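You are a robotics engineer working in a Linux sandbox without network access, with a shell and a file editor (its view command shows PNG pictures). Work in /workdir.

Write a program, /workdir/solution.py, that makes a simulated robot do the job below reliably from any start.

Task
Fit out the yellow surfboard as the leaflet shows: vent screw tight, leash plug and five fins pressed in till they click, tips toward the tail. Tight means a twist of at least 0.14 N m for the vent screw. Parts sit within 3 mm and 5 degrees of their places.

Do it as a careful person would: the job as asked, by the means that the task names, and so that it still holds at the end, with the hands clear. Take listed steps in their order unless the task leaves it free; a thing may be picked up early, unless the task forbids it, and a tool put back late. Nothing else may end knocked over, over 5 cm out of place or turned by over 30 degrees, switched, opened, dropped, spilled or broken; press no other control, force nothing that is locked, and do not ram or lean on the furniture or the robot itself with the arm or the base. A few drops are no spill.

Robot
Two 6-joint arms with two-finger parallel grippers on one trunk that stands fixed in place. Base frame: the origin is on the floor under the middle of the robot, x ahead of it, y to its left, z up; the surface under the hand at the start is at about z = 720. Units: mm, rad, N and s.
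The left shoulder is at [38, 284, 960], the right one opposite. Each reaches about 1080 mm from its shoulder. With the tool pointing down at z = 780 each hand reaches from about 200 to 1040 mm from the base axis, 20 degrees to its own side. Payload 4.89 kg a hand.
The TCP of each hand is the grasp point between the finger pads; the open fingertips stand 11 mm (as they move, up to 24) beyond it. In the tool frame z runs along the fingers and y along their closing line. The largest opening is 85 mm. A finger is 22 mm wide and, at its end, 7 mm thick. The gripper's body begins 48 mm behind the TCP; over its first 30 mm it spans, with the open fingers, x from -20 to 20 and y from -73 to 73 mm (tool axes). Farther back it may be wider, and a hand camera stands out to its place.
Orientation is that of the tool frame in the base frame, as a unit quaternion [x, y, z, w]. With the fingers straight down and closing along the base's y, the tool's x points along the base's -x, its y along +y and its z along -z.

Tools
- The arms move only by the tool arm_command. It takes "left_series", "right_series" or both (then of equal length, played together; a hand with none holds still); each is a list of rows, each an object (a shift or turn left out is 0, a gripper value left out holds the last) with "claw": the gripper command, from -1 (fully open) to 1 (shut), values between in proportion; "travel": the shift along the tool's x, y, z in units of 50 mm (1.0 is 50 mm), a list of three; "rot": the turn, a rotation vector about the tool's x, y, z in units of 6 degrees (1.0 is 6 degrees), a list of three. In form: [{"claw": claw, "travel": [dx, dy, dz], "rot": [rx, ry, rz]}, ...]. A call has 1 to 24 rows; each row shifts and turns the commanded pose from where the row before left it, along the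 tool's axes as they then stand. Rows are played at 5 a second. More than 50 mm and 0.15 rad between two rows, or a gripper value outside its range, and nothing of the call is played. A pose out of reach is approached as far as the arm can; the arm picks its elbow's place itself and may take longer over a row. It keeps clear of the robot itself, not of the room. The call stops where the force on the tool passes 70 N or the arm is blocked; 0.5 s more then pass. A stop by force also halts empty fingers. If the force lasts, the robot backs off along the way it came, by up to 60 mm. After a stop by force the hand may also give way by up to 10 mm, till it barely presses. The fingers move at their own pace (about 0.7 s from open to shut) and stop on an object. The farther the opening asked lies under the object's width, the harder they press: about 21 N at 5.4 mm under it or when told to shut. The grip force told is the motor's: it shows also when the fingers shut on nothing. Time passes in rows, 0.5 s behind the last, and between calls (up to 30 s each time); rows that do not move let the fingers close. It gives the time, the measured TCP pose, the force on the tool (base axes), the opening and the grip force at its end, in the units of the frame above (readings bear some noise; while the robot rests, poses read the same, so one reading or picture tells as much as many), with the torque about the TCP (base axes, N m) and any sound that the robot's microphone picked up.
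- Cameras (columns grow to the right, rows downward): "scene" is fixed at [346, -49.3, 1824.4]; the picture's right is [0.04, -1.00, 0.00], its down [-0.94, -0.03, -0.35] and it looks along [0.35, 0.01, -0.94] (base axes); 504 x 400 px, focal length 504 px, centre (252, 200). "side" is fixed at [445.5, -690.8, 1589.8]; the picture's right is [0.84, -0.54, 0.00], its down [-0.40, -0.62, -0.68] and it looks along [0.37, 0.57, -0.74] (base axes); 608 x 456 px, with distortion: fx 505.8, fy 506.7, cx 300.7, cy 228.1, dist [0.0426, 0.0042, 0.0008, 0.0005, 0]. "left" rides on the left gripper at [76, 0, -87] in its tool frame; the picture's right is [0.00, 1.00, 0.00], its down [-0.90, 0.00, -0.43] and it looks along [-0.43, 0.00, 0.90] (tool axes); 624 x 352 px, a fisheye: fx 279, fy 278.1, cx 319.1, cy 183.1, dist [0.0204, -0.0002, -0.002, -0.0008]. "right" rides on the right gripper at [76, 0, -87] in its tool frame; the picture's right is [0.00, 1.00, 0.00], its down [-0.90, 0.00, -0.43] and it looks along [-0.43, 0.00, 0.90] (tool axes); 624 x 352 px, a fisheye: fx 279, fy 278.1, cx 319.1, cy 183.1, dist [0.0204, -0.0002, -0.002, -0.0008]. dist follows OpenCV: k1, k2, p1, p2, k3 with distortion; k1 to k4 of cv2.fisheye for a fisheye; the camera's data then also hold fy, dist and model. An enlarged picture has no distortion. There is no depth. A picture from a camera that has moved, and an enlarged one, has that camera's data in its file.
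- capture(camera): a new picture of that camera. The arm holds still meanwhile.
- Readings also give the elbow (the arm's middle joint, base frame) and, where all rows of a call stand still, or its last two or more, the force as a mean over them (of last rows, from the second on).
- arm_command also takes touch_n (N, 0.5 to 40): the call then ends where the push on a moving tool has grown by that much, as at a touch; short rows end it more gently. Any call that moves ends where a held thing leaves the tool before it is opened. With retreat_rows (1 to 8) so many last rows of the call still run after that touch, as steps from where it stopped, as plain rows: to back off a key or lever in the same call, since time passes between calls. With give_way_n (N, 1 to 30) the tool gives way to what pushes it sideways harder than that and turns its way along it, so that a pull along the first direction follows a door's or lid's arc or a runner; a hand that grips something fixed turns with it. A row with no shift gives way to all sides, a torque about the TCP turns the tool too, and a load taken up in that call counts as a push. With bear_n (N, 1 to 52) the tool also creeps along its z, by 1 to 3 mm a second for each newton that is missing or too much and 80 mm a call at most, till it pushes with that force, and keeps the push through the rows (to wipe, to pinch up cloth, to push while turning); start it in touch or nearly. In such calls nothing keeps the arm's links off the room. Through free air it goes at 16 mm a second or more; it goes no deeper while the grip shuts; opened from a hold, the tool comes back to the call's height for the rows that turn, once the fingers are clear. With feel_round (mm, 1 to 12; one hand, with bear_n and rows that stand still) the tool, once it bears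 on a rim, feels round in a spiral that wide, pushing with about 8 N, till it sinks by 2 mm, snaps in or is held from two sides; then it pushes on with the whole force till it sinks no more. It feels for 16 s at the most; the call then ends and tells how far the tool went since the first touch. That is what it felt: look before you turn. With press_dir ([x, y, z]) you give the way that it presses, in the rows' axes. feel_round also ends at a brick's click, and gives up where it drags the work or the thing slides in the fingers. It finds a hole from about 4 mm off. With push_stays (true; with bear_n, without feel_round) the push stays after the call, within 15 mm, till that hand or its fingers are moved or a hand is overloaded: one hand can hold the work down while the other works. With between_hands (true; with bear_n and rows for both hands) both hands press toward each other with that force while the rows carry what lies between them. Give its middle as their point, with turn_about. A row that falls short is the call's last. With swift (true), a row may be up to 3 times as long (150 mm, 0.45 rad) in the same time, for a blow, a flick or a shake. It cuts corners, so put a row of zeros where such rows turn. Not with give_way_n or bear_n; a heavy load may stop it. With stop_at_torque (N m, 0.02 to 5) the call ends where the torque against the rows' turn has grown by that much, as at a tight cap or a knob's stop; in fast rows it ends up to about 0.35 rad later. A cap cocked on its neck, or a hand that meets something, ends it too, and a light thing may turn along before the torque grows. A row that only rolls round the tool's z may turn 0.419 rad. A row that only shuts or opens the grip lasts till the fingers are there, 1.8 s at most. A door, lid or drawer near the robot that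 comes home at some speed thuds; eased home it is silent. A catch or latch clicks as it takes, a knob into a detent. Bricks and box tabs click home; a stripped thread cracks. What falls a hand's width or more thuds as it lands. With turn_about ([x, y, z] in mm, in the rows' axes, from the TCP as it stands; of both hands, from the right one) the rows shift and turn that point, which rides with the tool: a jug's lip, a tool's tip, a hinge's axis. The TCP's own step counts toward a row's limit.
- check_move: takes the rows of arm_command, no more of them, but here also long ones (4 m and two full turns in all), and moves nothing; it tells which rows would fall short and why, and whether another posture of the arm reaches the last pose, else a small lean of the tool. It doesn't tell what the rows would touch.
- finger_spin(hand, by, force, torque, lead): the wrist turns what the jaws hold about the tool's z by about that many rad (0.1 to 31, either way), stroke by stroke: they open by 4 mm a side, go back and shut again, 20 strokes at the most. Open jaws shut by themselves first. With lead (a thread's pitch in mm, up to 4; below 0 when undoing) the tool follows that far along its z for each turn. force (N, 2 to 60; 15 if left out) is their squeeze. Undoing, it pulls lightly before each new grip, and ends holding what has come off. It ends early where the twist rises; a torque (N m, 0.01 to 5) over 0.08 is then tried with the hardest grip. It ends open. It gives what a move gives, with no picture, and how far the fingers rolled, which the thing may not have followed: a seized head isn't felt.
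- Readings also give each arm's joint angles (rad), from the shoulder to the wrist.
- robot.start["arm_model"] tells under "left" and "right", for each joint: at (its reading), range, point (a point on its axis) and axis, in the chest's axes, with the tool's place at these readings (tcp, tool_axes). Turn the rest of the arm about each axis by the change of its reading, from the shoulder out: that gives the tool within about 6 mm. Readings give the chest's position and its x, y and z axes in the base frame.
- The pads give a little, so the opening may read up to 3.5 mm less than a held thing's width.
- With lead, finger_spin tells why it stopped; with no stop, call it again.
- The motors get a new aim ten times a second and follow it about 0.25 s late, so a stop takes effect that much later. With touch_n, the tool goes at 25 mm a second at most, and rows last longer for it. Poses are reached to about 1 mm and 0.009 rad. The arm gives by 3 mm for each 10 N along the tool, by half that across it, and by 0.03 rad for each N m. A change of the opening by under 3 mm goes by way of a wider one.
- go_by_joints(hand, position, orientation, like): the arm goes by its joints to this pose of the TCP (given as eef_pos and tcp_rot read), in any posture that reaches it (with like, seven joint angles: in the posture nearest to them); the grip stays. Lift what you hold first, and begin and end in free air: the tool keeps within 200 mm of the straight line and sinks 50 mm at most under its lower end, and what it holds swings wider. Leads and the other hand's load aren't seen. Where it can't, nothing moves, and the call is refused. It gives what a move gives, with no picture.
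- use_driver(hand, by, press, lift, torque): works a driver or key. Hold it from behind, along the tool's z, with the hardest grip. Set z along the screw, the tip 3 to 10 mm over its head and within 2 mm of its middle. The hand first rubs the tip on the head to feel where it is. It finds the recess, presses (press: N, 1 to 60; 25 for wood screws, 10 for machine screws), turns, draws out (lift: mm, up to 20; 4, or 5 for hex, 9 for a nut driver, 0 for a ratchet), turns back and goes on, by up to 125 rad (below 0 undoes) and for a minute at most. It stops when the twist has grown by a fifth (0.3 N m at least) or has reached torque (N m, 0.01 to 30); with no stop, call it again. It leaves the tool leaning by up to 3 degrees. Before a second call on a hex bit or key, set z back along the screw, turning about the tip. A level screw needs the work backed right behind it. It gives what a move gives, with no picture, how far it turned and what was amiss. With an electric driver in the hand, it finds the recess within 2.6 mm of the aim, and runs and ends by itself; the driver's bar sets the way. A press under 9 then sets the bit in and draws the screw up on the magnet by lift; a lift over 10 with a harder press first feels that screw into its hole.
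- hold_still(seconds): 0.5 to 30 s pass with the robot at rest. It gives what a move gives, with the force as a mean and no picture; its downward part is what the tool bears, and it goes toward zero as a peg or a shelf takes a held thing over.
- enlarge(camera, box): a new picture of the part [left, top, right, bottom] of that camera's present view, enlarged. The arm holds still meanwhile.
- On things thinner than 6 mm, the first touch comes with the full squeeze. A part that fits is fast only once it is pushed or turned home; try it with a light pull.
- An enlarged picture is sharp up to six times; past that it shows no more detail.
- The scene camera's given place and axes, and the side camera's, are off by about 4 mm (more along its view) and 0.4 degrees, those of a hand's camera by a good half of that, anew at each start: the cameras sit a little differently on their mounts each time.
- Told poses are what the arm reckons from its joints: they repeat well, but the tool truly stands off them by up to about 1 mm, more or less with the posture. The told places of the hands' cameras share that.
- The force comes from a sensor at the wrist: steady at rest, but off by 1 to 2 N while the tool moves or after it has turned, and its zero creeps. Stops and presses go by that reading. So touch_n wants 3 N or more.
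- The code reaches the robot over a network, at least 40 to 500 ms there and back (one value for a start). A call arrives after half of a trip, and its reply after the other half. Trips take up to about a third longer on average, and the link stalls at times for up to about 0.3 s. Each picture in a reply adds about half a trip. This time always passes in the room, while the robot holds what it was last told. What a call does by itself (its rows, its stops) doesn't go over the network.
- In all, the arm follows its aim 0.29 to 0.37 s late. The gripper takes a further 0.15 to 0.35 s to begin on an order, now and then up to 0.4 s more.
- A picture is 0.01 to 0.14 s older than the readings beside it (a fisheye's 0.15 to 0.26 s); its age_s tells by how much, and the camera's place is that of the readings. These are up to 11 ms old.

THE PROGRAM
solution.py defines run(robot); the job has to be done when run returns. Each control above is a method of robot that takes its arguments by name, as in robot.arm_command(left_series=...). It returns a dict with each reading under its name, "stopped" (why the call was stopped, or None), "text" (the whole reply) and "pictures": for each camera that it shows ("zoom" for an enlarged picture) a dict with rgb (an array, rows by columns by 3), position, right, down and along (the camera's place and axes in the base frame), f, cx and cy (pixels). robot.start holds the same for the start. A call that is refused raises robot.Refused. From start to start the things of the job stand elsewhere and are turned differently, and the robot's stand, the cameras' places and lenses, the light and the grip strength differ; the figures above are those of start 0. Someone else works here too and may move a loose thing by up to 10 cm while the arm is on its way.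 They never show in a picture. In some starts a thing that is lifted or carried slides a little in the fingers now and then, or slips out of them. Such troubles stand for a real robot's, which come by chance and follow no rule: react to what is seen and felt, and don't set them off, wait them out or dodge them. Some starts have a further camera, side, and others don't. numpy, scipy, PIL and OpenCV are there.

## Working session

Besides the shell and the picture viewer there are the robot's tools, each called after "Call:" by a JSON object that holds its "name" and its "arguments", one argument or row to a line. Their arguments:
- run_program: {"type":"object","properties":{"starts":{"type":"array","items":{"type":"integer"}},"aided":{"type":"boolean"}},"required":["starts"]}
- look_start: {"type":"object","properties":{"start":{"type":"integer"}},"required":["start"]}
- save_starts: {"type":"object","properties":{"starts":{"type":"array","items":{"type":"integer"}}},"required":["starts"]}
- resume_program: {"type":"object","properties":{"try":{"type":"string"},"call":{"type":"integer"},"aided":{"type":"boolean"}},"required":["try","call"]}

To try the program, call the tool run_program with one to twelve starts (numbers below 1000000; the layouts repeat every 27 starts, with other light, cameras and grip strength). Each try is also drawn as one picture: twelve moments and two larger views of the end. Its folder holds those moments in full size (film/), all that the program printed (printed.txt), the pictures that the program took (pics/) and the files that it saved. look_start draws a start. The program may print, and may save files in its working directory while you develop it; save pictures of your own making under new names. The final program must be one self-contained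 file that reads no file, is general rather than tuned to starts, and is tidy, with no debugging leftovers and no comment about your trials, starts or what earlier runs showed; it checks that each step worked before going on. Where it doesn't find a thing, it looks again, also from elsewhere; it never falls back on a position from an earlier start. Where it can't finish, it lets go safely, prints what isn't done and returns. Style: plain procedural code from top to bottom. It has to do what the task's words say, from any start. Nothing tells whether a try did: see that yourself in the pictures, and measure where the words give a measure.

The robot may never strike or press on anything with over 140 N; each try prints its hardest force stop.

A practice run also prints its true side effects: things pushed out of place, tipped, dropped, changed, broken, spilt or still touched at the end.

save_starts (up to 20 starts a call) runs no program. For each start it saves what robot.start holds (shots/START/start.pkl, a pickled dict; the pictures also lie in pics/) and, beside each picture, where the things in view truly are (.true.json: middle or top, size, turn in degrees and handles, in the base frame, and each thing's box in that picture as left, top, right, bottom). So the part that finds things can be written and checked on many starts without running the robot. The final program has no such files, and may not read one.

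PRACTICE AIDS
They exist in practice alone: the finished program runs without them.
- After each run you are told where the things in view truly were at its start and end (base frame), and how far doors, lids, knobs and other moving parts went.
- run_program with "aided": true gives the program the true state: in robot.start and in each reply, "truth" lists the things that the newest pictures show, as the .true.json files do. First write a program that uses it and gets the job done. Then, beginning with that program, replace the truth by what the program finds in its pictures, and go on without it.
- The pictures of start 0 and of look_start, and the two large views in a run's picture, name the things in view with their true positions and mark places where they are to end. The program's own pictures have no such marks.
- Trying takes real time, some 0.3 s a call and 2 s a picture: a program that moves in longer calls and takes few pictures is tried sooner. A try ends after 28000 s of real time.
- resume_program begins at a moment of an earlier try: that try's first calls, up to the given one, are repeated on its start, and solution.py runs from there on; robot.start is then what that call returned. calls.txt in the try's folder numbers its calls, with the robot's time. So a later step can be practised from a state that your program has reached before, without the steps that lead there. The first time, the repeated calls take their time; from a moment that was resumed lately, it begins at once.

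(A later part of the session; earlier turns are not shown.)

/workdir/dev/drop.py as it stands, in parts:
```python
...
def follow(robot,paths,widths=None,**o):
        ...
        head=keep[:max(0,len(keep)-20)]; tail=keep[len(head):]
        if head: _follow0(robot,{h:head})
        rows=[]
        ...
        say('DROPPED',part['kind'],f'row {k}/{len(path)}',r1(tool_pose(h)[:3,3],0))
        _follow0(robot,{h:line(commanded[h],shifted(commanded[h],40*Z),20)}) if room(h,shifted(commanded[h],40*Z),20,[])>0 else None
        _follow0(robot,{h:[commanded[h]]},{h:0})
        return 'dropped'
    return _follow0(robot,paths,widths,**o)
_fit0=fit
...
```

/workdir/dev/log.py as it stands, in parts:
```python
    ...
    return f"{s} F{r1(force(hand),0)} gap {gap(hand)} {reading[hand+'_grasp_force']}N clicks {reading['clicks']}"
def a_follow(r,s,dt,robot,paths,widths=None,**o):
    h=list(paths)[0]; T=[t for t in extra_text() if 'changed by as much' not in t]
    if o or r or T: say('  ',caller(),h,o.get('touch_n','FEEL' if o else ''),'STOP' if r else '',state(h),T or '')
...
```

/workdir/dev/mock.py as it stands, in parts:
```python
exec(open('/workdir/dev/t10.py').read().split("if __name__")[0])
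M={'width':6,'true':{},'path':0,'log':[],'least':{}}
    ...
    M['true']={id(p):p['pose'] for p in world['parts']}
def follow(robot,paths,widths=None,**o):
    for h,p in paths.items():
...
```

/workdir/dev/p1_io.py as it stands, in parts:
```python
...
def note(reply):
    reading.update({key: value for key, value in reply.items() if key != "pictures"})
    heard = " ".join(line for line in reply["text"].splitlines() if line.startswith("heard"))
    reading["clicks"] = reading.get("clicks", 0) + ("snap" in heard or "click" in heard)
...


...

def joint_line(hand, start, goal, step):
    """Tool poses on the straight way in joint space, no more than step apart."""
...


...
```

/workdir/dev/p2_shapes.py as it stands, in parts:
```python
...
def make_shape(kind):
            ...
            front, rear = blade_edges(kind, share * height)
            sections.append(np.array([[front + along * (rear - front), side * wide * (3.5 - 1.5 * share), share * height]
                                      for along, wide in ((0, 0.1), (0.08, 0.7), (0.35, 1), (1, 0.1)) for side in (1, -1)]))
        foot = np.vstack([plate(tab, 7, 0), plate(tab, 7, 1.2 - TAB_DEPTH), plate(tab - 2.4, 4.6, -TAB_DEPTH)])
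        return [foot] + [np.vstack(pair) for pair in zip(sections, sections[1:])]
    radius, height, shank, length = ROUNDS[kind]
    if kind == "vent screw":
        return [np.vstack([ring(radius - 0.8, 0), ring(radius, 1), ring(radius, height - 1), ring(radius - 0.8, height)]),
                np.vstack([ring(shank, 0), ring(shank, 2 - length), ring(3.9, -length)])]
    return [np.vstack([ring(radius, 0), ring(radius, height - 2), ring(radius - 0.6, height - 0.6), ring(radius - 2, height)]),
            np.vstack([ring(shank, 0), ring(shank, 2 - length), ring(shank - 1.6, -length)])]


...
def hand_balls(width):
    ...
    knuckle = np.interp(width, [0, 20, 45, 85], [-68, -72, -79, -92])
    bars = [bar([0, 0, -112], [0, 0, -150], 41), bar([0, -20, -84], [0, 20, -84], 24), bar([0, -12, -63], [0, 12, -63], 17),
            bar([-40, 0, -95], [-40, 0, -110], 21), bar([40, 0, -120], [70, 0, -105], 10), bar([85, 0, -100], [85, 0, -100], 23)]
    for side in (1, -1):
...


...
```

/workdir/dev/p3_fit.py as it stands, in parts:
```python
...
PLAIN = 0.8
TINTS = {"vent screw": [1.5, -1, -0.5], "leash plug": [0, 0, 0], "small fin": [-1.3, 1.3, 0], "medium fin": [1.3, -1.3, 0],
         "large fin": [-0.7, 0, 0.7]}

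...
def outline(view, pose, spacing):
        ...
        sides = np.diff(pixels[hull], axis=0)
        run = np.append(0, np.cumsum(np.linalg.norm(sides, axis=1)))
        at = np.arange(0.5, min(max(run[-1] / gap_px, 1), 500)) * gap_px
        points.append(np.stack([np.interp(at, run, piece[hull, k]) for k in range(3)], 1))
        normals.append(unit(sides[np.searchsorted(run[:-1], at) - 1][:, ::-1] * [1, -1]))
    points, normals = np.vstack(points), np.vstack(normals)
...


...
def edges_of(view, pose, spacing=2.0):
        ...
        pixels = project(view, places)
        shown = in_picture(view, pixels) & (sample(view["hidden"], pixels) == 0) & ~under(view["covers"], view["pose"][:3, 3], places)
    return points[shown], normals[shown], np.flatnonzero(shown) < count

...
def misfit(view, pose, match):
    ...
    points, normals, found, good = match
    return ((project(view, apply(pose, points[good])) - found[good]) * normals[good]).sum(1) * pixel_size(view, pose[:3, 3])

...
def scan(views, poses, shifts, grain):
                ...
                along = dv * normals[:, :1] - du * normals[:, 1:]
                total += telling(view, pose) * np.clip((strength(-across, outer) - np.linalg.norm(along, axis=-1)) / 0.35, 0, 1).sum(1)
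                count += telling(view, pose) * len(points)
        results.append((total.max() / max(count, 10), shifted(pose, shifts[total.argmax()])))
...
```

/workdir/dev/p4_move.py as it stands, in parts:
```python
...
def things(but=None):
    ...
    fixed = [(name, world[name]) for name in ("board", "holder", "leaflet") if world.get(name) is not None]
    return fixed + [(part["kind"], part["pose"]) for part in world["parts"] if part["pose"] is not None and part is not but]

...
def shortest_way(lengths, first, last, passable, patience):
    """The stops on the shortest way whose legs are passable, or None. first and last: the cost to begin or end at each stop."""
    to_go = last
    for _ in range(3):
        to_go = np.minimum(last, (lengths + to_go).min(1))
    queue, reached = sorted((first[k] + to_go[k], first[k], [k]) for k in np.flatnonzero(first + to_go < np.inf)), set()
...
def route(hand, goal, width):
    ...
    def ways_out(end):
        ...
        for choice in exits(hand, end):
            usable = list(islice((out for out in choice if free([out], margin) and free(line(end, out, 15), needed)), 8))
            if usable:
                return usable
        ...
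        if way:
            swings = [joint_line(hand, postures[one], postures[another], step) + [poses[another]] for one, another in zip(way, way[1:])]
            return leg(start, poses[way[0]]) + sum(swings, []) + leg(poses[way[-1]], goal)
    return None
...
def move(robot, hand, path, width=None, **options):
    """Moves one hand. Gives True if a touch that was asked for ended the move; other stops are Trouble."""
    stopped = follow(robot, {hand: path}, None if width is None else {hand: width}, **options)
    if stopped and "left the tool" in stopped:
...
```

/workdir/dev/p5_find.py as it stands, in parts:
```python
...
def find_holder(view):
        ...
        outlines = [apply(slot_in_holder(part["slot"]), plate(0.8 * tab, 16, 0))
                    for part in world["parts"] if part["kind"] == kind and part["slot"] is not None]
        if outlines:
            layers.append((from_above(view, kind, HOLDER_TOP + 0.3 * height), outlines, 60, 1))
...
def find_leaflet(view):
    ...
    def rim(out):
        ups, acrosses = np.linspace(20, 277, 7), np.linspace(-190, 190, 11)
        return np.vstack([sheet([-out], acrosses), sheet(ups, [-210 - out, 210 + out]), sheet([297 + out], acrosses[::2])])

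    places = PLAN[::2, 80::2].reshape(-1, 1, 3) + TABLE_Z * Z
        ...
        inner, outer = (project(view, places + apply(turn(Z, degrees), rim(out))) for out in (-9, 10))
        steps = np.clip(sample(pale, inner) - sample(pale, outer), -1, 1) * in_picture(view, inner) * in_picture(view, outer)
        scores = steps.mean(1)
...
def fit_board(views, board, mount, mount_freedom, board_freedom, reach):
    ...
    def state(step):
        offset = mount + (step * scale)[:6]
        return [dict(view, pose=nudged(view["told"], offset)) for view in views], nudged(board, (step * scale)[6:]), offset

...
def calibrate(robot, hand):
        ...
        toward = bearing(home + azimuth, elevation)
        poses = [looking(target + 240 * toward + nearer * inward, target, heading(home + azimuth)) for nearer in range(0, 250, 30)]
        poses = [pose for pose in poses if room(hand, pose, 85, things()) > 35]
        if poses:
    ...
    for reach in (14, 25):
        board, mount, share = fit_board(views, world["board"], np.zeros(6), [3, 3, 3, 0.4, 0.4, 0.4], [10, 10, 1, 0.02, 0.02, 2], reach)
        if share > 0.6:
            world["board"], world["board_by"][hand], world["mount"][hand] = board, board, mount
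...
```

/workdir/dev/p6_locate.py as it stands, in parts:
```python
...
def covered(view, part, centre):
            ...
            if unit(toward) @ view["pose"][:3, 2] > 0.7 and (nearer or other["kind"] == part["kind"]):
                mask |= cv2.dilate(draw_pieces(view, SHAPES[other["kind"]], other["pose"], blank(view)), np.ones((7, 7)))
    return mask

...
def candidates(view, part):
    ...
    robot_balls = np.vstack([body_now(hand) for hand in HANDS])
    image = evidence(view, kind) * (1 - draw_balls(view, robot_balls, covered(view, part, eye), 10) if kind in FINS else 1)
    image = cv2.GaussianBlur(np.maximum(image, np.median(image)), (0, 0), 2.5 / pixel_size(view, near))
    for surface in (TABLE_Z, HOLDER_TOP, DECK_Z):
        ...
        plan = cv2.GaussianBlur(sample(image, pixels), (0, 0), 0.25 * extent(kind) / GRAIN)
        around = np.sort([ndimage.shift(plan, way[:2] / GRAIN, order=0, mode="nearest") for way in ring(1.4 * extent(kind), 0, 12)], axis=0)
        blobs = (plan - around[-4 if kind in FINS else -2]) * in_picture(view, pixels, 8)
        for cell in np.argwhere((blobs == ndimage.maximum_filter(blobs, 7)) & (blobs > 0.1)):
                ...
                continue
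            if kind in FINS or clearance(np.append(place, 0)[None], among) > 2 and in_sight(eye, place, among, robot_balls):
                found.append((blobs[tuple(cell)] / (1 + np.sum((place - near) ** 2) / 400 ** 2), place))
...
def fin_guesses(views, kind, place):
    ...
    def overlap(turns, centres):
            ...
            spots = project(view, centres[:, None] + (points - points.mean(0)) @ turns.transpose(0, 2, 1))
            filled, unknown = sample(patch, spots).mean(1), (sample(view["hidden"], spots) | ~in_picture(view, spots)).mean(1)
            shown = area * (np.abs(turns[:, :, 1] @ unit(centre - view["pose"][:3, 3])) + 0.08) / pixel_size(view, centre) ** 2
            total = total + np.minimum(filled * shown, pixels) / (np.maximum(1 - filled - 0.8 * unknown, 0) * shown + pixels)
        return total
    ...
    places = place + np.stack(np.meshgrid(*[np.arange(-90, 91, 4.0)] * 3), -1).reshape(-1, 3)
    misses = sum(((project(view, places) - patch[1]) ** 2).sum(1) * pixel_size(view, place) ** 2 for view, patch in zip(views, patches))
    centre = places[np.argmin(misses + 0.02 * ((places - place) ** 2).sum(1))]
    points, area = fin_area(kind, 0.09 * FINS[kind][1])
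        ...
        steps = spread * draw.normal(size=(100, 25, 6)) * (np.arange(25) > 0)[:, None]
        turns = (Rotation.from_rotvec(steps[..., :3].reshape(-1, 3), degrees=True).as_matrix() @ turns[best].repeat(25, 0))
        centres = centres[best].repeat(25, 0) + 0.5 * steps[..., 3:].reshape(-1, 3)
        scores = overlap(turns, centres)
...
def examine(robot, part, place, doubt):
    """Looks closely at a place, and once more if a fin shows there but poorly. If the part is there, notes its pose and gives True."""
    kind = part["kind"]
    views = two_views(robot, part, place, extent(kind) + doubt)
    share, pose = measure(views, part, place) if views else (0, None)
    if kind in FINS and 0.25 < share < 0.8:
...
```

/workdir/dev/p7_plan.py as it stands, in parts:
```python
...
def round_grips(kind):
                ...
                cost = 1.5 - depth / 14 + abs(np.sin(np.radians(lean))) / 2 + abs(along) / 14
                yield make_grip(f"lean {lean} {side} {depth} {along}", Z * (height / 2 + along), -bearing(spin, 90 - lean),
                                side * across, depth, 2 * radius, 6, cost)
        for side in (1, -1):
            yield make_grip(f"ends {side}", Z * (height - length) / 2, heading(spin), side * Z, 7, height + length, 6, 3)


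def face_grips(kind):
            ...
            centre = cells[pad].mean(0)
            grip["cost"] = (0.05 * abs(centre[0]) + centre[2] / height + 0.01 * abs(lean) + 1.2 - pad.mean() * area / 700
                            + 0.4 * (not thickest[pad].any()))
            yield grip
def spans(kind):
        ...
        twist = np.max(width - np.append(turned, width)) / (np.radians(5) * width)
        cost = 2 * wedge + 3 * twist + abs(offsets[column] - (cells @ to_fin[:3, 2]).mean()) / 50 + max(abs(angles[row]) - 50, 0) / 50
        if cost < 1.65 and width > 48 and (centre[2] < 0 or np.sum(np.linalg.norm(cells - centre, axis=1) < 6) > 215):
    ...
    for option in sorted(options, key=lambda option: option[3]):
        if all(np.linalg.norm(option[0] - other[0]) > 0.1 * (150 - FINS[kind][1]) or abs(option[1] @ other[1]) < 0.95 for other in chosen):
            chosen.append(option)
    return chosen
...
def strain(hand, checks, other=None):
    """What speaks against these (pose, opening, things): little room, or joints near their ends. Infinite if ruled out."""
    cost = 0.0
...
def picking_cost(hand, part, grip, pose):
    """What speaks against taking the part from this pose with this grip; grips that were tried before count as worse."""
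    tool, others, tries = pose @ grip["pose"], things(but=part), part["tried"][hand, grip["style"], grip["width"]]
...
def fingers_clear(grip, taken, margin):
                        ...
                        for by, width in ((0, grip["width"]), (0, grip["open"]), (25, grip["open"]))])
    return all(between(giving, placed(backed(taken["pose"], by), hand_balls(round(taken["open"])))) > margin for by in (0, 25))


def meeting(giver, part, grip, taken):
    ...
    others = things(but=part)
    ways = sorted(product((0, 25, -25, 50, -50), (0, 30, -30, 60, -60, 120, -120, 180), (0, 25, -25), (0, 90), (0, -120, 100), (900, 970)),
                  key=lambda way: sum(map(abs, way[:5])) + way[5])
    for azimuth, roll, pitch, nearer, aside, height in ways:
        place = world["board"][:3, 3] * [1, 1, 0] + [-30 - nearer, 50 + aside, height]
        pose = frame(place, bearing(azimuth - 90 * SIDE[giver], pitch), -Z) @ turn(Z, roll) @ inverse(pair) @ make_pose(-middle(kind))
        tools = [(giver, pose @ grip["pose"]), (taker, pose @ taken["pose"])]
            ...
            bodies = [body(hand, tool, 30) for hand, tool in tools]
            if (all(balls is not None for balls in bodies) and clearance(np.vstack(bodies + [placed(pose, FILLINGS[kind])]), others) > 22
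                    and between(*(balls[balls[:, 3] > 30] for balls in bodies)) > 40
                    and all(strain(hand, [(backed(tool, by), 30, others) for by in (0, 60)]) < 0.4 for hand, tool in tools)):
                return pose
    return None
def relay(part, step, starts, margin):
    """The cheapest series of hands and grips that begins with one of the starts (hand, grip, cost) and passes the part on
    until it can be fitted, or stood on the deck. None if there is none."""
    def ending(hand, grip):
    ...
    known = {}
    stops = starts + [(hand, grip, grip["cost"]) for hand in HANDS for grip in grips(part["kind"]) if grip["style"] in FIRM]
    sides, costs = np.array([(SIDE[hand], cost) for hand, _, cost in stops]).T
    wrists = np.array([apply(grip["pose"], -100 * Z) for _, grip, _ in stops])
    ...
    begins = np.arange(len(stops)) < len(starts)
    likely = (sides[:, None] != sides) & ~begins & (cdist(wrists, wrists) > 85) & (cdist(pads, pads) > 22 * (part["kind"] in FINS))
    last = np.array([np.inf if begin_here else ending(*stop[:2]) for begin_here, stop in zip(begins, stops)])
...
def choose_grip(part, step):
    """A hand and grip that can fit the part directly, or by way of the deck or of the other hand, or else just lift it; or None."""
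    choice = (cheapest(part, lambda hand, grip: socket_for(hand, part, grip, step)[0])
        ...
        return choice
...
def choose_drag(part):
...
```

```bash
cd /workdir/dev; cp ../solution.py /tmp/before.py; cat > /tmp/e3.py <<'EOF'
import sys; sys.path.insert(0,'/workdir/dev')
from ed import edit
edit('p2_shapes.py',
('''            sections.append(np.array([[front + along * (rear - front), side * wide * (3.5 - 1.5 * share), share * height]
                                      for along, wide in ((0, 0.1), (0.08, 0.7), (0.35, 1), (1, 0.1)) for side in (1, -1)]))
''','''            sections.append(np.array([
                [front + along * (rear - front), side * wide * (3.5 - 1.5 * share), share * height]
                for along, wide in ((0, 0.1), (0.08, 0.7), (0.35, 1), (1, 0.1)) for side in (1, -1)]))
'''),
('ring(radius, height - 1), ring(radius - 0.8, height)])','ring(radius, height - 1),\n                           ring(radius - 0.8, height)])'),
('ring(radius - 0.6, height - 0.6), ring(radius - 2, height)])','ring(radius - 0.6, height - 0.6),\n                       ring(radius - 2, height)])'),
(''' 24), bar([0, -12, -63], [0, 12, -63], 17),
            bar([-40, 0, -95], [-40, 0, -110], 21), bar([40''',''' 24),
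            bar([0, -12, -63], [0, 12, -63], 17), bar([-40, 0, -95], [-40, 0, -110], 21),
            bar([40'''))
edit('p3_fit.py',
(''' "medium fin": [1.3, -1.3, 0],
         "large fin"''','''
         "medium fin": [1.3, -1.3, 0], "large fin"'''),
('''shown = in_picture(view, pixels) & (sample(view["hidden"], pixels) == 0) & ~under(view["covers"], view["pose"][:3, 3], places)''',
 '''shown = (in_picture(view, pixels) & (sample(view["hidden"], pixels) == 0)
                 & ~under(view["covers"], view["pose"][:3, 3], places))'''),
('''return ((project(view, apply(pose, points[good])) - found[good]) * normals[good]).sum(1) * pixel_size(view, pose[:3, 3])''',
 '''return (((project(view, apply(pose, points[good])) - found[good]) * normals[good]).sum(1)
            * pixel_size(view, pose[:3, 3]))'''),
('''total += telling(view, pose) * np.clip((strength(-across, outer) - np.linalg.norm(along, axis=-1)) / 0.35, 0, 1).sum(1)''',
 '''total += telling(view, pose) * np.clip(
                    (strength(-across, outer) - np.linalg.norm(along, axis=-1)) / 0.35, 0, 1).sum(1)'''))
edit('p4_move.py',
('for part in world["parts"] if part["pose"] is not None and part is not but]','for part in world["parts"]\n                    if part["pose"] is not None and part is not but]'),
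('''or None. first and last: the cost to begin or end at each stop."""''','''or None.

    first and last are the costs to begin and to end at each stop.
    """'''),
('(out for out in choice if free([out], margin) and','(out for out in choice\n                                  if free([out], margin) and'),
('+ [poses[another]] for one, another','+ [poses[another]]\n                      for one, another'))
edit('p5_find.py',
('210 + out]), sheet([297 + out]','210 + out]),\n                          sheet([297 + out]'),
('steps = np.clip(sample(pale, inner) - sample(pale, outer), -1, 1) * in_picture(view, inner) * in_picture(view, outer)',
 'steps = (np.clip(sample(pale, inner) - sample(pale, outer), -1, 1)\n                 * in_picture(view, inner) * in_picture(view, outer))'),
('return [dict(view, pose=nudged(view["told"], offset)) for view in views], nudged(board, (step * scale)[6:]), offset',
 'return ([dict(view, pose=nudged(view["told"], offset)) for view in views],\n                nudged(board, (step * scale)[6:]), offset)'),
('heading(home + azimuth)) for nearer','heading(home + azimuth))\n                 for nearer'),
('0.4, 0.4, 0.4], [10, 10, 1','0.4, 0.4, 0.4],\n                                        [10, 10, 1'))
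edit('p6_locate.py',
('other["pose"], blank(view)), np.ones((7, 7)))','other["pose"], blank(view)),\n                                   np.ones((7, 7)))'),
('covered(view, part, eye), 10) if kind in FINS else 1)','covered(view, part, eye), 10)\n                                    if kind in FINS else 1)'),
('mode="nearest") for way in','mode="nearest")\n                          for way in'),
('if kind in FINS or clearance(np.append(place, 0)[None], among) > 2 and in_sight(eye, place, among, robot_balls):',
 'if kind in FINS or (clearance(np.append(place, 0)[None], among) > 2\n                                and in_sight(eye, place, among, robot_balls)):'),
('filled, unknown = sample(patch, spots).mean(1), (sample(view["hidden"], spots) | ~in_picture(view, spots)).mean(1)',
 'filled = sample(patch, spots).mean(1)\n            unknown = (sample(view["hidden"], spots) | ~in_picture(view, spots)).mean(1)'),
('shown = area * (np.abs(turns[:, :, 1] @ unit(centre - view["pose"][:3, 3])) + 0.08) / pixel_size(view, centre) ** 2',
 'shown = (area * (np.abs(turns[:, :, 1] @ unit(centre - view["pose"][:3, 3])) + 0.08)\n                     / pixel_size(view, centre) ** 2)'),
('total = total + np.minimum(filled * shown, pixels) / (np.maximum(1 - filled - 0.8 * unknown, 0) * shown + pixels)',
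 'total = total + (np.minimum(filled * shown, pixels)\n                             / (np.maximum(1 - filled - 0.8 * unknown, 0) * shown + pixels))'),
('pixel_size(view, place) ** 2 for view, patch','pixel_size(view, place) ** 2\n                 for view, patch'),
('degrees=True).as_matrix() @ turns[best]','degrees=True).as_matrix()\n                 @ turns[best]'),
('''but poorly. If the part is there, notes its pose and gives True."""''','''but poorly.

    If the part is there, notes its pose and gives True.
    """'''))
edit('p7_plan.py',
('''(height / 2 + along), -bearing(spin, 90 - lean),
                                side''','''(height / 2 + along),
                                -bearing(spin, 90 - lean), side'''),
('heading(spin), side * Z, 7, height + length, 6, 3)','heading(spin), side * Z, 7,\n                            height + length, 6, 3)'),
(''' + 1.2 - pad.mean() * area / 700
                            + 0.4''',''' + 1.2
                            - pad.mean() * area / 700 + 0.4'''),
('cost = 2 * wedge + 3 * twist + abs(offsets[column] - (cells @ to_fin[:3, 2]).mean()) / 50 + max(abs(angles[row]) - 50, 0) / 50',
 'cost = (2 * wedge + 3 * twist + abs(offsets[column] - (cells @ to_fin[:3, 2]).mean()) / 50\n                + max(abs(angles[row]) - 50, 0) / 50)'),
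('< 0.95 for other in chosen)','< 0.95\n               for other in chosen)'),
('"""What speaks against these (pose, opening, things): little room, or joints near their ends. Infinite if ruled out."""',
 '"""The cost of little room and of joints near their ends at these (pose, opening, things); infinite if ruled out."""'),
('"""What speaks against taking the part from this pose with this grip; grips that were tried before count as worse."""',
 '"""The cost of taking the part from this pose with this grip; grips that were tried before count as worse."""'),
('> margin for by in (0, 25))','> margin\n               for by in (0, 25))'),
('''(0, 25, -25), (0, 90), (0, -120, 100), (900, 970)),''','''(0, 25, -25), (0, 90),
                          (0, -120, 100), (900, 970)),'''),
('pose = frame(place, bearing(azimuth - 90 * SIDE[giver], pitch), -Z) @ turn(Z, roll) @ inverse(pair) @ make_pose(-middle(kind))',
 'pose = (frame(place, bearing(azimuth - 90 * SIDE[giver], pitch), -Z) @ turn(Z, roll) @ inverse(pair)\n                @ make_pose(-middle(kind)))'),
('for balls in bodies) and clearance(','for balls in bodies)\n                    and clearance('),
('< 0.4 for hand, tool in tools)):','< 0.4\n                            for hand, tool in tools)):'),
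('''    """The cheapest series of hands and grips that begins with one of the starts (hand, grip, cost) and passes the part on
    until it can be fitted, or stood on the deck. None if there is none."""''',
 '''    """The cheapest series of hands and grips that passes the part on until it can be fitted or stood on the deck.

    It begins with one of the starts (hand, grip, cost). None if there is no such series.
    """'''),
('for grip in grips(part["kind"]) if grip["style"] in FIRM]','for grip in grips(part["kind"])\n                      if grip["style"] in FIRM]'),
('likely = (sides[:, None] != sides) & ~begins & (cdist(wrists, wrists) > 85) & (cdist(pads, pads) > 22 * (part["kind"] in FINS))',
 'likely = ((sides[:, None] != sides) & ~begins & (cdist(wrists, wrists) > 85)\n              & (cdist(pads, pads) > 22 * (part["kind"] in FINS)))'),
('"""A hand and grip that can fit the part directly, or by way of the deck or of the other hand, or else just lift it; or None."""',
 '"""A hand and grip to fit the part directly, by way of the deck or the other hand, or just to lift it; or None."""'),
('part["pose"])) for hand in HANDS for grip in grips(part["kind"])]','part["pose"]))\n              for hand in HANDS for grip in grips(part["kind"])]'),
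('"""The hand, its pose and the shift with which to drag a part to where it can be grasped, or at least to more room."""',
 '"""The hand, its pose and the shift that drag a part to where it can be grasped, or at least to more room."""'),
('walls) < least or (centre + way)[0]','walls) < least\n                    or (centre + way)[0]'),
('checks = [(shifted(tool, share * way), 0, others) for share in shares] + [(backed(shifted(tool, way), 30), 0, others)]',
 'checks = ([(shifted(tool, share * way), 0, others) for share in shares]\n                      + [(backed(shifted(tool, way), 30), 0, others)])'))
edit('p8_handle.py',
('"""Shuts the fingers, at first only so far that they cannot dig into the table. Gives whether they hold so wide a thing."""',
 '"""Shuts the fingers, at first only so far that they cannot dig into the table. Gives whether the width is right."""'),
('other["pose"]) for other in world["parts"] if other["fitted"]]:','other["pose"])\n                                                 for other in world["parts"] if other["fitted"]]:'),
(''' world["mount"][view["camera"]],
                                [0, 0, 2''','''
                                world["mount"][view["camera"]], [0, 0, 2'''),
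('freedom, grain, sways = ([5, 5, 5, 8, 15, 8], 2, np.linspace(-7, 7, 5)) if pinched else ([5, 0.8, 5, 1, 8, 1], 1, [0])',
 'freedom, grain, sways = (([5, 5, 5, 8, 15, 8], 2, np.linspace(-7, 7, 5)) if pinched\n                             else ([5, 0.8, 5, 1, 8, 1], 1, [0]))'),
('sways, np.arange(-12, 31, 1.5 * grain))))','sways,\n                                       np.arange(-12, 31, 1.5 * grain))))'))
EOF
python3 /tmp/e3.py && ./mk && python3 - <<'EOF'
import ast
def fs(f):
    T=ast.parse(open(f).read()); R=[]
    for n in ast.walk(T):
        if isinstance(n,ast.FunctionDef) and ast.get_docstring(n): n.body=n.body[1:]
    return [(getattr(n,'name',''),ast.dump(n)) for n in T.body]
a,b=fs('/tmp/before.py'),fs('/workdir/solution.py'); print(len(a),len(b),[x[0] for x,y in zip(a,b) if x!=y])
EOF
cat > /tmp/e4.py <<'EOF'
import sys; sys.path.insert(0,'/workdir/dev')
from ed import edit
edit('p1_io.py',
(('def follow(','def joint_line'),'''def follow(robot, hand, path, width=None, **options):
    """Plays a list of poses with one hand. Gives why the robot stopped, or None."""
    for first in range(0, len(path), 24):
        rows = []
        for pose in path[first:first + 24]:
            step, commanded[hand] = inverse(commanded[hand]) @ pose, pose
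            rows.append({"travel": (step[:3, 3] / 50).tolist(),
                         "rot": (Rotation.from_matrix(step[:3, :3]).as_rotvec(degrees=True) / 6).tolist()})
            if width is not None:
                rows[-1]["claw"] = claw(width)
        reply = note(robot.arm_command(**{hand + "_series": rows}, **options))
        if reply["stopped"] or "bear_n" in options:
            commanded[hand] = tool_pose(hand)
        if reply["stopped"]:
            return reply["stopped"]
    return None


def set_fingers(robot, hand, width):
    follow(robot, hand, [commanded[hand]], width)


'''),
('" ".join(line for line in reply["text"].splitlines() if line.startswith("heard"))','" ".join(remark for remark in reply["text"].splitlines() if remark.startswith("heard"))'))
edit('p4_move.py',('follow(robot, {hand: path}, None if width is None else {hand: width}, **options)','follow(robot, hand, path, width, **options)'))
edit('p8_handle.py',('for attempt in range(4):','for repeat in range(4):'),('0.1 * attempt','0.1 * repeat'))
edit('p3_fit.py',('run = np.append(0, np.cumsum','walked = np.append(0, np.cumsum'),('max(run[-1] / gap_px','max(walked[-1] / gap_px'),('np.interp(at, run, piece','np.interp(at, walked, piece'),('np.searchsorted(run[:-1], at)','np.searchsorted(walked[:-1], at)'))
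edit('log.py',('def a_follow(r,s,dt,robot,paths,widths=None,**o):\n    h=list(paths)[0]; T=','def a_follow(r,s,dt,robot,h,path,width=None,**o):\n    T='))
EOF
python3 /tmp/e4.py; ./mk; python3 lint.py | grep -v "undefined top"; sed -n 12,26p mock.py | cut -c1-200
```

```text
2118 solution.py
240 240 ['fin_guesses']
2113 solution.py
unused top ['run']
twice []
lines 2114 over 120: 0 over 130: 0 max 120
    for h in HANDS: put(h,d['commanded'][h],world['holds'][h]['grip']['width'] if world['holds'][h] else 85)
    M['true']={id(p):p['pose'] for p in world['parts']}
def follow(robot,paths,widths=None,**o):
    for h,p in paths.items():
        M['path']+=len(p)*.2+.7; w=(widths or {}).get(h)
        for T in p[1::3]:
            if joints_for(h,T) is None: M['log'].append(f'!unreach on the way {h}')
        put(h,p[-1],M['width'] if w==0 else w)
        d=between(body_now(h,False),body_now(OTHER[h],False))
        if d<3: M['log'].append(f'!arms {d:.0f} {traceback.extract_stack()[-4].name}')
def look_at(robot,camera,part,centre,radius): return dict(present_view(camera))
def close_up(robot,camera,centre,radius): return dict(present_view(camera))
def capture(robot,camera): return dict(present_view(camera))
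def confirm(robot,hand,part): pass
_grasp=grasp
```

```bash
cd /workdir/dev; sed -i 's/^def follow(robot,paths,widths=None,\*\*o):$/def follow(robot,hand,path,width=None,**o):\n    paths={hand:path}; widths=None if width is None else {hand:width}/' mock.py; sed -i 's/_follow0(robot,{h:head})/_follow0(robot,h,head)/; s/_follow0(robot,{h:line(commanded\[h\],shifted(commanded\[h\],40\*Z),20)})/_follow0(robot,h,line(commanded[h],shifted(commanded[h],40*Z),20))/; s/_follow0(robot,{h:\[commanded\[h\]\]},{h:0})/_follow0(robot,h,[commanded[h]],0)/; s/_follow0(robot,paths,widths,\*\*o)/_follow0(robot,hand,path,width,**o)/; s/^def follow(robot,paths,widths=None,\*\*o):$/def follow(robot,hand,path,width=None,**o):\n    paths={hand:path}; widths=None if width is None else {hand:width}/' drop.py; timeout 300 python3 mock.py 7 2>&1 | tail -3 | cut -c1-250; ./mk; mkdir -p /tmp/dev_bak_1720; cp p*.py /tmp/dev_bak_1720; md5sum ../solution.py; tail -22 ../solution.py
```

```text
7 OK 290s cpu30 L:axial c0.1 | R:axial c0.1 | L: c1.3 | L: c0.9 | L: c1.1 | L: c1.1 | R: c0.9 (route l 37 3s watch) |
2113 solution.py
43712beab810975df38c37f3657f6683  ../solution.py
        in_a_row = 0 if attempt(robot, advance, part, step) else in_a_row + 1
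        if part["fitted"] or in_a_row > 6:
            break
        if in_a_row == 4 and holding(part):
            attempt(robot, put_aside, holding(part))
    return part["fitted"]


def run(robot):
    begin(robot)
    if prepare(robot):
        for step, part in enumerate(world["parts"]):
            if not fit(robot, part, step):
                break
    for hand in HANDS:
        if world["holds"][hand]:
            persist(robot, put_aside, hand)
    for hand in 3 * HANDS:
        attempt(robot, park, hand)
    left_over = [part["kind"] for part in world["parts"] if not part["fitted"]]
    left_over += [f"taking the {hand} hand away" for hand in HANDS if not parked(hand)]
    print("Not done: " + ", ".join(left_over) + "." if left_over else "The board is fitted out.")
```

Call:
{"name": "run_program", "arguments": {
  "starts": [156,157,158,159,160,161,162,163,164,165,166,167]
}}

```text
start 156: the program ran to its end; ended at 675 s after 248 calls; force stops 0; side effects: none; picture: runs/029_start156/film.png
truly, at the start (base frame, mm): large fin middle [968.0, -243.0, 786.0], turned -89.0 degrees; large fin middle [918.0, -244.0, 786.0], turned -89.0 degrees; medium fin middle [868.0, -245.0, 777.0], turned -89.0 degrees; medium fin middle [818.0, -246.0, 777.0], turned -89.0 degrees; small fin middle [768.0, -246.0, 765.0], turned -89.0 degrees; leash plug middle [633.0, -84.0, 732.0], turned -117.0 degrees; vent screw middle [704.0, -311.0, 732.0], turned -123.0 degrees
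truly, at the end (base frame, mm): large fin middle [635.0, 165.0, 826.0], turned -90.0 degrees; large fin middle [925.0, 165.0, 826.0], turned -90.0 degrees; medium fin middle [682.0, 41.0, 818.0], turned -90.0 degrees; medium fin middle [878.0, 41.0, 818.0], turned -90.0 degrees; small fin middle [780.0, 12.0, 805.0], turned -90.0 degrees; leash plug middle [780.0, -68.0, 780.0], turned -91.0 degrees; vent screw middle [780.0, 170.0, 783.0], turned 158.0 degrees
The board is fitted out.

start 157: the program ran to its end; ended at 644 s after 227 calls; force stops 0; side effects: none; picture: runs/029_start157/film.png
truly, at the start (base frame, mm): large fin middle [935.0, 73.0, 786.0], turned -63.0 degrees; large fin middle [890.0, 50.0, 786.0], turned -63.0 degrees; medium fin middle [845.0, 28.0, 777.0], turned -63.0 degrees; medium fin middle [801.0, 5.0, 777.0], turned -63.0 degrees; small fin middle [756.0, -17.0, 765.0], turned -63.0 degrees; leash plug middle [622.0, 51.0, 732.0], turned -136.0 degrees; vent screw middle [693.0, -216.0, 732.0], turned 126.0 degrees
truly, at the end (base frame, mm): large fin middle [635.0, 365.0, 826.0], turned -90.0 degrees; large fin middle [925.0, 365.0, 826.0], turned -90.0 degrees; medium fin middle [682.0, 241.0, 818.0], turned -90.0 degrees; medium fin middle [878.0, 241.0, 818.0], turned -90.0 degrees; small fin middle [780.0, 212.0, 805.0], turned -90.0 degrees; leash plug middle [780.0, 132.0, 780.0], turned 90.0 degrees; vent screw middle [780.0, 370.0, 783.0], turned 26.0 degrees; wind scoop middle [701.0, -799.0, 775.0], turned 90.0 degrees
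The board is fitted out.

start 158: the program ran to its end; ended at 665 s after 234 calls; force stops 0; side effects: none; picture: runs/029_start158/film.png
truly, at the start (base frame, mm): large fin middle [811.0, -21.0, 786.0], turned -98.0 degrees; large fin middle [761.0, -14.0, 786.0], turned -98.0 degrees; medium fin middle [712.0, -6.0, 777.0], turned -98.0 degrees; medium fin middle [662.0, 0.0, 777.0], turned -98.0 degrees; small fin middle [613.0, 8.0, 765.0], turned -98.0 degrees; leash plug middle [598.0, -255.0, 732.0], turned -100.0 degrees; vent screw middle [892.0, -104.0, 732.0], turned 173.0 degrees; fin holder middle [709.0, -27.0, 731.0], turned -98.0 degrees
truly, at the end (base frame, mm): large fin middle [635.0, 315.0, 826.0], turned -90.0 degrees; large fin middle [925.0, 315.0, 826.0], turned -90.0 degrees; medium fin middle [682.0, 191.0, 818.0], turned -91.0 degrees; medium fin middle [878.0, 191.0, 818.0], turned -90.0 degrees; small fin middle [780.0, 162.0, 805.0], turned -90.0 degrees; leash plug middle [780.0, 82.0, 781.0], turned -90.0 degrees; vent screw middle [780.0, 320.0, 783.0], turned -141.0 degrees
The board is fitted out.

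start 159: the program ran to its end; ended at 707 s after 222 calls; force stops 0; side effects: none; picture: runs/029_start159/film.png
truly, at the start (base frame, mm): large fin middle [808.0, -10.0, 786.0], turned -83.0 degrees; large fin middle [759.0, -16.0, 786.0], turned -83.0 degrees; medium fin middle [709.0, -22.0, 777.0], turned -83.0 degrees; medium fin middle [659.0, -28.0, 777.0], turned -83.0 degrees; small fin middle [609.0, -33.0, 765.0], turned -83.0 degrees; leash plug middle [885.0, 22.0, 732.0], turned 160.0 degrees; vent screw middle [723.0, -201.0, 732.0], turned 79.0 degrees; fin holder middle [711.0, -42.0, 731.0], turned -83.0 degrees
truly, at the end (base frame, mm): large fin middle [635.0, 315.0, 826.0], turned -90.0 degrees; large fin middle [925.0, 315.0, 826.0], turned -90.0 degrees; medium fin middle [682.0, 191.0, 818.0], turned -90.0 degrees; medium fin middle [878.0, 191.0, 818.0], turned -90.0 degrees; small fin middle [780.0, 162.0, 805.0], turned -90.0 degrees; leash plug middle [780.0, 82.0, 780.0], turned 90.0 degrees; vent screw middle [780.0, 320.0, 783.0], turned -103.0 degrees
The board is fitted out.

start 160: the program ran to its end; ended at 793 s after 269 calls; force stops 0; side effects: none; picture: runs/029_start160/film.png
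truly, at the start (base frame, mm): large fin middle [866.0, -127.0, 786.0], turned -101.0 degrees; large fin middle [816.0, -118.0, 786.0], turned -101.0 degrees; medium fin middle [767.0, -108.0, 777.0], turned -101.0 degrees; medium fin middle [718.0, -99.0, 777.0], turned -101.0 degrees; small fin middle [669.0, -88.0, 765.0], turned -101.0 degrees; leash plug middle [745.0, 23.0, 733.0], turned 16.0 degrees; vent screw middle [589.0, -82.0, 732.0], turned -25.0 degrees; fin holder middle [764.0, -128.0, 731.0], turned -101.0 degrees
truly, at the end (base frame, mm): large fin middle [635.0, 315.0, 826.0], turned -90.0 degrees; large fin middle [925.0, 315.0, 826.0], turned -90.0 degrees; medium fin middle [682.0, 191.0, 818.0], turned -90.0 degrees; medium fin middle [878.0, 191.0, 818.0], turned -90.0 degrees; small fin middle [780.0, 162.0, 805.0], turned -90.0 degrees; leash plug middle [780.0, 82.0, 781.0], turned -89.0 degrees; vent screw middle [780.0, 320.0, 783.0], turned 155.0 degrees
Setback: the leash plug left the fingers.
Setback: the large fin does not find its socket.
The board is fitted out.

start 161: the program ran to its end; ended at 684 s after 253 calls; force stops 0; side effects: none; picture: runs/029_start161/film.png
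truly, at the start (base frame, mm): large fin middle [809.0, -76.0, 786.0], turned -91.0 degrees; large fin middle [759.0, -75.0, 786.0], turned -91.0 degrees; medium fin middle [709.0, -74.0, 777.0], turned -91.0 degrees; medium fin middle [659.0, -73.0, 777.0], turned -91.0 degrees; small fin middle [609.0, -72.0, 765.0], turned -91.0 degrees; leash plug middle [717.0, -268.0, 732.0], turned -177.0 degrees; vent screw middle [877.0, -39.0, 732.0], turned 168.0 degrees; fin holder middle [709.0, -95.0, 731.0], turned -91.0 degrees
truly, at the end (base frame, mm): large fin middle [585.0, 315.0, 826.0], turned -90.0 degrees; large fin middle [875.0, 315.0, 826.0], turned -90.0 degrees; medium fin middle [632.0, 191.0, 818.0], turned -90.0 degrees; medium fin middle [828.0, 191.0, 818.0], turned -90.0 degrees; small fin middle [730.0, 162.0, 805.0], turned -90.0 degrees; leash plug middle [730.0, 82.0, 780.0], turned -90.0 degrees; vent screw middle [730.0, 320.0, 783.0], turned -72.0 degrees; wind scoop middle [651.0, -849.0, 775.0], turned 90.0 degrees
Setback: the fingers missed the leash plug.
The board is fitted out.

start 162: the program ran to its end; ended at 639 s after 230 calls; force stops 0; side effects: none; picture: runs/029_start162/film.png
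truly, at the start (base frame, mm): large fin middle [840.0, -178.0, 786.0], turned -92.0 degrees; large fin middle [790.0, -177.0, 786.0], turned -92.0 degrees; medium fin middle [740.0, -175.0, 777.0], turned -92.0 degrees; medium fin middle [690.0, -174.0, 777.0], turned -92.0 degrees; small fin middle [640.0, -171.0, 765.0], turned -92.0 degrees; leash plug middle [637.0, -351.0, 732.0], turned -138.0 degrees; vent screw middle [946.0, -121.0, 732.0], turned 180.0 degrees; fin holder middle [740.0, -196.0, 731.0], turned -92.0 degrees
truly, at the end (base frame, mm): large fin middle [635.0, 215.0, 826.0], turned -90.0 degrees; large fin middle [925.0, 215.0, 826.0], turned -89.0 degrees; medium fin middle [682.0, 91.0, 818.0], turned -90.0 degrees; medium fin middle [878.0, 91.0, 818.0], turned -90.0 degrees; small fin middle [780.0, 62.0, 805.0], turned -90.0 degrees; leash plug middle [780.0, -18.0, 781.0], turned -90.0 degrees; vent screw middle [780.0, 220.0, 783.0], turned -57.0 degrees
The board is fitted out.

start 163: the program ran to its end; ended at 664 s after 239 calls; force stops 0; side effects: none; picture: runs/029_start163/film.png
truly, at the start (base frame, mm): large fin middle [825.0, -103.0, 786.0], turned -95.0 degrees; large fin middle [775.0, -99.0, 786.0], turned -95.0 degrees; medium fin middle [725.0, -94.0, 777.0], turned -95.0 degrees; medium fin middle [675.0, -90.0, 777.0], turned -95.0 degrees; small fin middle [625.0, -84.0, 765.0], turned -95.0 degrees; leash plug middle [617.0, 48.0, 732.0], turned -71.0 degrees; vent screw middle [934.0, -127.0, 732.0], turned -52.0 degrees; fin holder middle [723.0, -114.0, 731.0], turned -95.0 degrees
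truly, at the end (base frame, mm): large fin middle [635.0, 315.0, 826.0], turned -90.0 degrees; large fin middle [925.0, 315.0, 826.0], turned -90.0 degrees; medium fin middle [682.0, 191.0, 818.0], turned -90.0 degrees; medium fin middle [878.0, 191.0, 818.0], turned -90.0 degrees; small fin middle [780.0, 162.0, 805.0], turned -90.0 degrees; leash plug middle [780.0, 82.0, 780.0], turned -91.0 degrees; vent screw middle [780.0, 320.0, 783.0], turned 88.0 degrees
The board is fitted out.

start 164: the program ran to its end; ended at 633 s after 229 calls; force stops 0; side effects: none; picture: runs/029_start164/film.png
truly, at the start (base frame, mm): large fin middle [815.0, -164.0, 786.0], turned -97.0 degrees; large fin middle [766.0, -157.0, 786.0], turned -97.0 degrees; medium fin middle [716.0, -150.0, 777.0], turned -97.0 degrees; medium fin middle [667.0, -143.0, 777.0], turned -97.0 degrees; small fin middle [617.0, -136.0, 765.0], turned -97.0 degrees; leash plug middle [617.0, 55.0, 732.0], turned -109.0 degrees; vent screw middle [888.0, -135.0, 732.0], turned -132.0 degrees; fin holder middle [714.0, -171.0, 731.0], turned -97.0 degrees
truly, at the end (base frame, mm): large fin middle [635.0, 265.0, 826.0], turned -90.0 degrees; large fin middle [925.0, 265.0, 826.0], turned -90.0 degrees; medium fin middle [682.0, 141.0, 818.0], turned -90.0 degrees; medium fin middle [878.0, 141.0, 818.0], turned -90.0 degrees; small fin middle [780.0, 112.0, 805.0], turned -90.0 degrees; leash plug middle [780.0, 32.0, 780.0], turned -90.0 degrees; vent screw middle [780.0, 270.0, 783.0], turned -117.0 degrees
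The board is fitted out.

start 165: the program ran to its end; ended at 740 s after 271 calls; force stops 0; side effects: none; picture: runs/029_start165/film.png
truly, at the start (base frame, mm): large fin middle [886.0, -60.0, 786.0], turned -92.0 degrees; large fin middle [837.0, -58.0, 786.0], turned -92.0 degrees; medium fin middle [787.0, -56.0, 777.0], turned -92.0 degrees; medium fin middle [737.0, -54.0, 777.0], turned -92.0 degrees; small fin middle [687.0, -52.0, 765.0], turned -92.0 degrees; leash plug middle [599.0, -8.0, 732.0], turned -52.0 degrees; vent screw middle [889.0, -260.0, 732.0], turned 68.0 degrees; fin holder middle [786.0, -76.0, 731.0], turned -92.0 degrees
truly, at the end (base frame, mm): large fin middle [635.0, 315.0, 826.0], turned -90.0 degrees; large fin middle [925.0, 315.0, 826.0], turned -90.0 degrees; medium fin middle [682.0, 191.0, 818.0], turned -90.0 degrees; medium fin middle [878.0, 191.0, 818.0], turned -90.0 degrees; small fin middle [780.0, 162.0, 805.0], turned -90.0 degrees; leash plug middle [780.0, 82.0, 781.0], turned -90.0 degrees; vent screw middle [780.0, 320.0, 783.0], turned -161.0 degrees
Setback: the vent screw left the fingers.
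The board is fitted out.

start 166: the program ran to its end; ended at 682 s after 232 calls; force stops 0; side effects: none; picture: runs/029_start166/film.png
truly, at the start (base frame, mm): large fin middle [951.0, -96.0, 786.0], turned -95.0 degrees; large fin middle [901.0, -92.0, 786.0], turned -95.0 degrees; medium fin middle [851.0, -87.0, 777.0], turned -95.0 degrees; medium fin middle [801.0, -83.0, 777.0], turned -95.0 degrees; small fin middle [751.0, -78.0, 765.0], turned -95.0 degrees; leash plug middle [633.0, -224.0, 732.0], turned 35.0 degrees; vent screw middle [689.0, -313.0, 732.0], turned -39.0 degrees; fin holder middle [849.0, -108.0, 731.0], turned -95.0 degrees
truly, at the end (base frame, mm): large fin middle [635.0, 265.0, 826.0], turned -90.0 degrees; large fin middle [925.0, 265.0, 826.0], turned -90.0 degrees; medium fin middle [682.0, 141.0, 818.0], turned -90.0 degrees; medium fin middle [878.0, 141.0, 818.0], turned -90.0 degrees; small fin middle [780.0, 112.0, 805.0], turned -90.0 degrees; leash plug middle [780.0, 32.0, 780.0], turned -90.0 degrees; vent screw middle [780.0, 270.0, 783.0], turned -9.0 degrees
The board is fitted out.

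start 167: the program ran to its end; ended at 731 s after 231 calls; force stops 0; side effects: none; picture: runs/029_start167/film.png
truly, at the start (base frame, mm): large fin middle [894.0, 1.0, 786.0], turned -92.0 degrees; large fin middle [844.0, 3.0, 786.0], turned -92.0 degrees; medium fin middle [794.0, 5.0, 777.0], turned -92.0 degrees; medium fin middle [744.0, 7.0, 777.0], turned -92.0 degrees; small fin middle [694.0, 9.0, 765.0], turned -92.0 degrees; leash plug middle [636.0, -203.0, 732.0], turned 81.0 degrees; vent screw middle [627.0, 68.0, 732.0], turned 122.0 degrees; fin holder middle [793.0, -16.0, 731.0], turned -92.0 degrees
truly, at the end (base frame, mm): large fin middle [585.0, 365.0, 826.0], turned -90.0 degrees; large fin middle [875.0, 365.0, 826.0], turned -90.0 degrees; medium fin middle [632.0, 241.0, 818.0], turned -90.0 degrees; medium fin middle [828.0, 241.0, 818.0], turned -90.0 degrees; small fin middle [730.0, 212.0, 805.0], turned -90.0 degrees; leash plug middle [730.0, 132.0, 780.0], turned 90.0 degrees; vent screw middle [730.0, 370.0, 783.0], turned -107.0 degrees; wind scoop middle [651.0, -799.0, 775.0], turned 90.0 degrees; wind scoop middle [726.0, -799.0, 775.0], turned 90.0 degrees
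Setback: the vent screw left the fingers.
The board is fitted out.
```

```bash
cd /workdir/runs; ls 029_start161 029_start161/film | head -40; grep -n "finger_spin" 029_start161/calls.txt | cut -c1-400; sed -n 1,3p 029_start161/calls.txt | cut -c1-250; python3 - <<'EOF'
import cv2,glob,numpy as np
ims=[]
for s in range(156,168):
    I=cv2.imread(f'/workdir/runs/029_start{s}/film.png')[600:1000,68:572].copy()
    cv2.putText(I,str(s),(8,390),0,1,(255,255,255),2); ims.append(cv2.resize(I,None,fx=.8,fy=.8,interpolation=cv2.INTER_AREA))
cv2.imwrite('/workdir/dev/m1.png',np.vstack([np.hstack(ims[k:k+4]) for k in (0,4,8)]))
EOF
```

```text
029_start161:
calls.txt
film
film.png
pics
printed.txt
solution.py

029_start161/film:
00_0s.png
01_23s.png
02_44s.png
03_68s.png
04_88s.png
05_120s.png
06_154s.png
07_246s.png
08_387s.png
09_463s.png
10_547s.png
11_684s.png
77:77 245.7 s finger_spin
78:78 312.1 s finger_spin
79:79 347.7 s finger_spin
1 3.0 s arm_command
2 6.1 s arm_command
3 6.2 s capture
```

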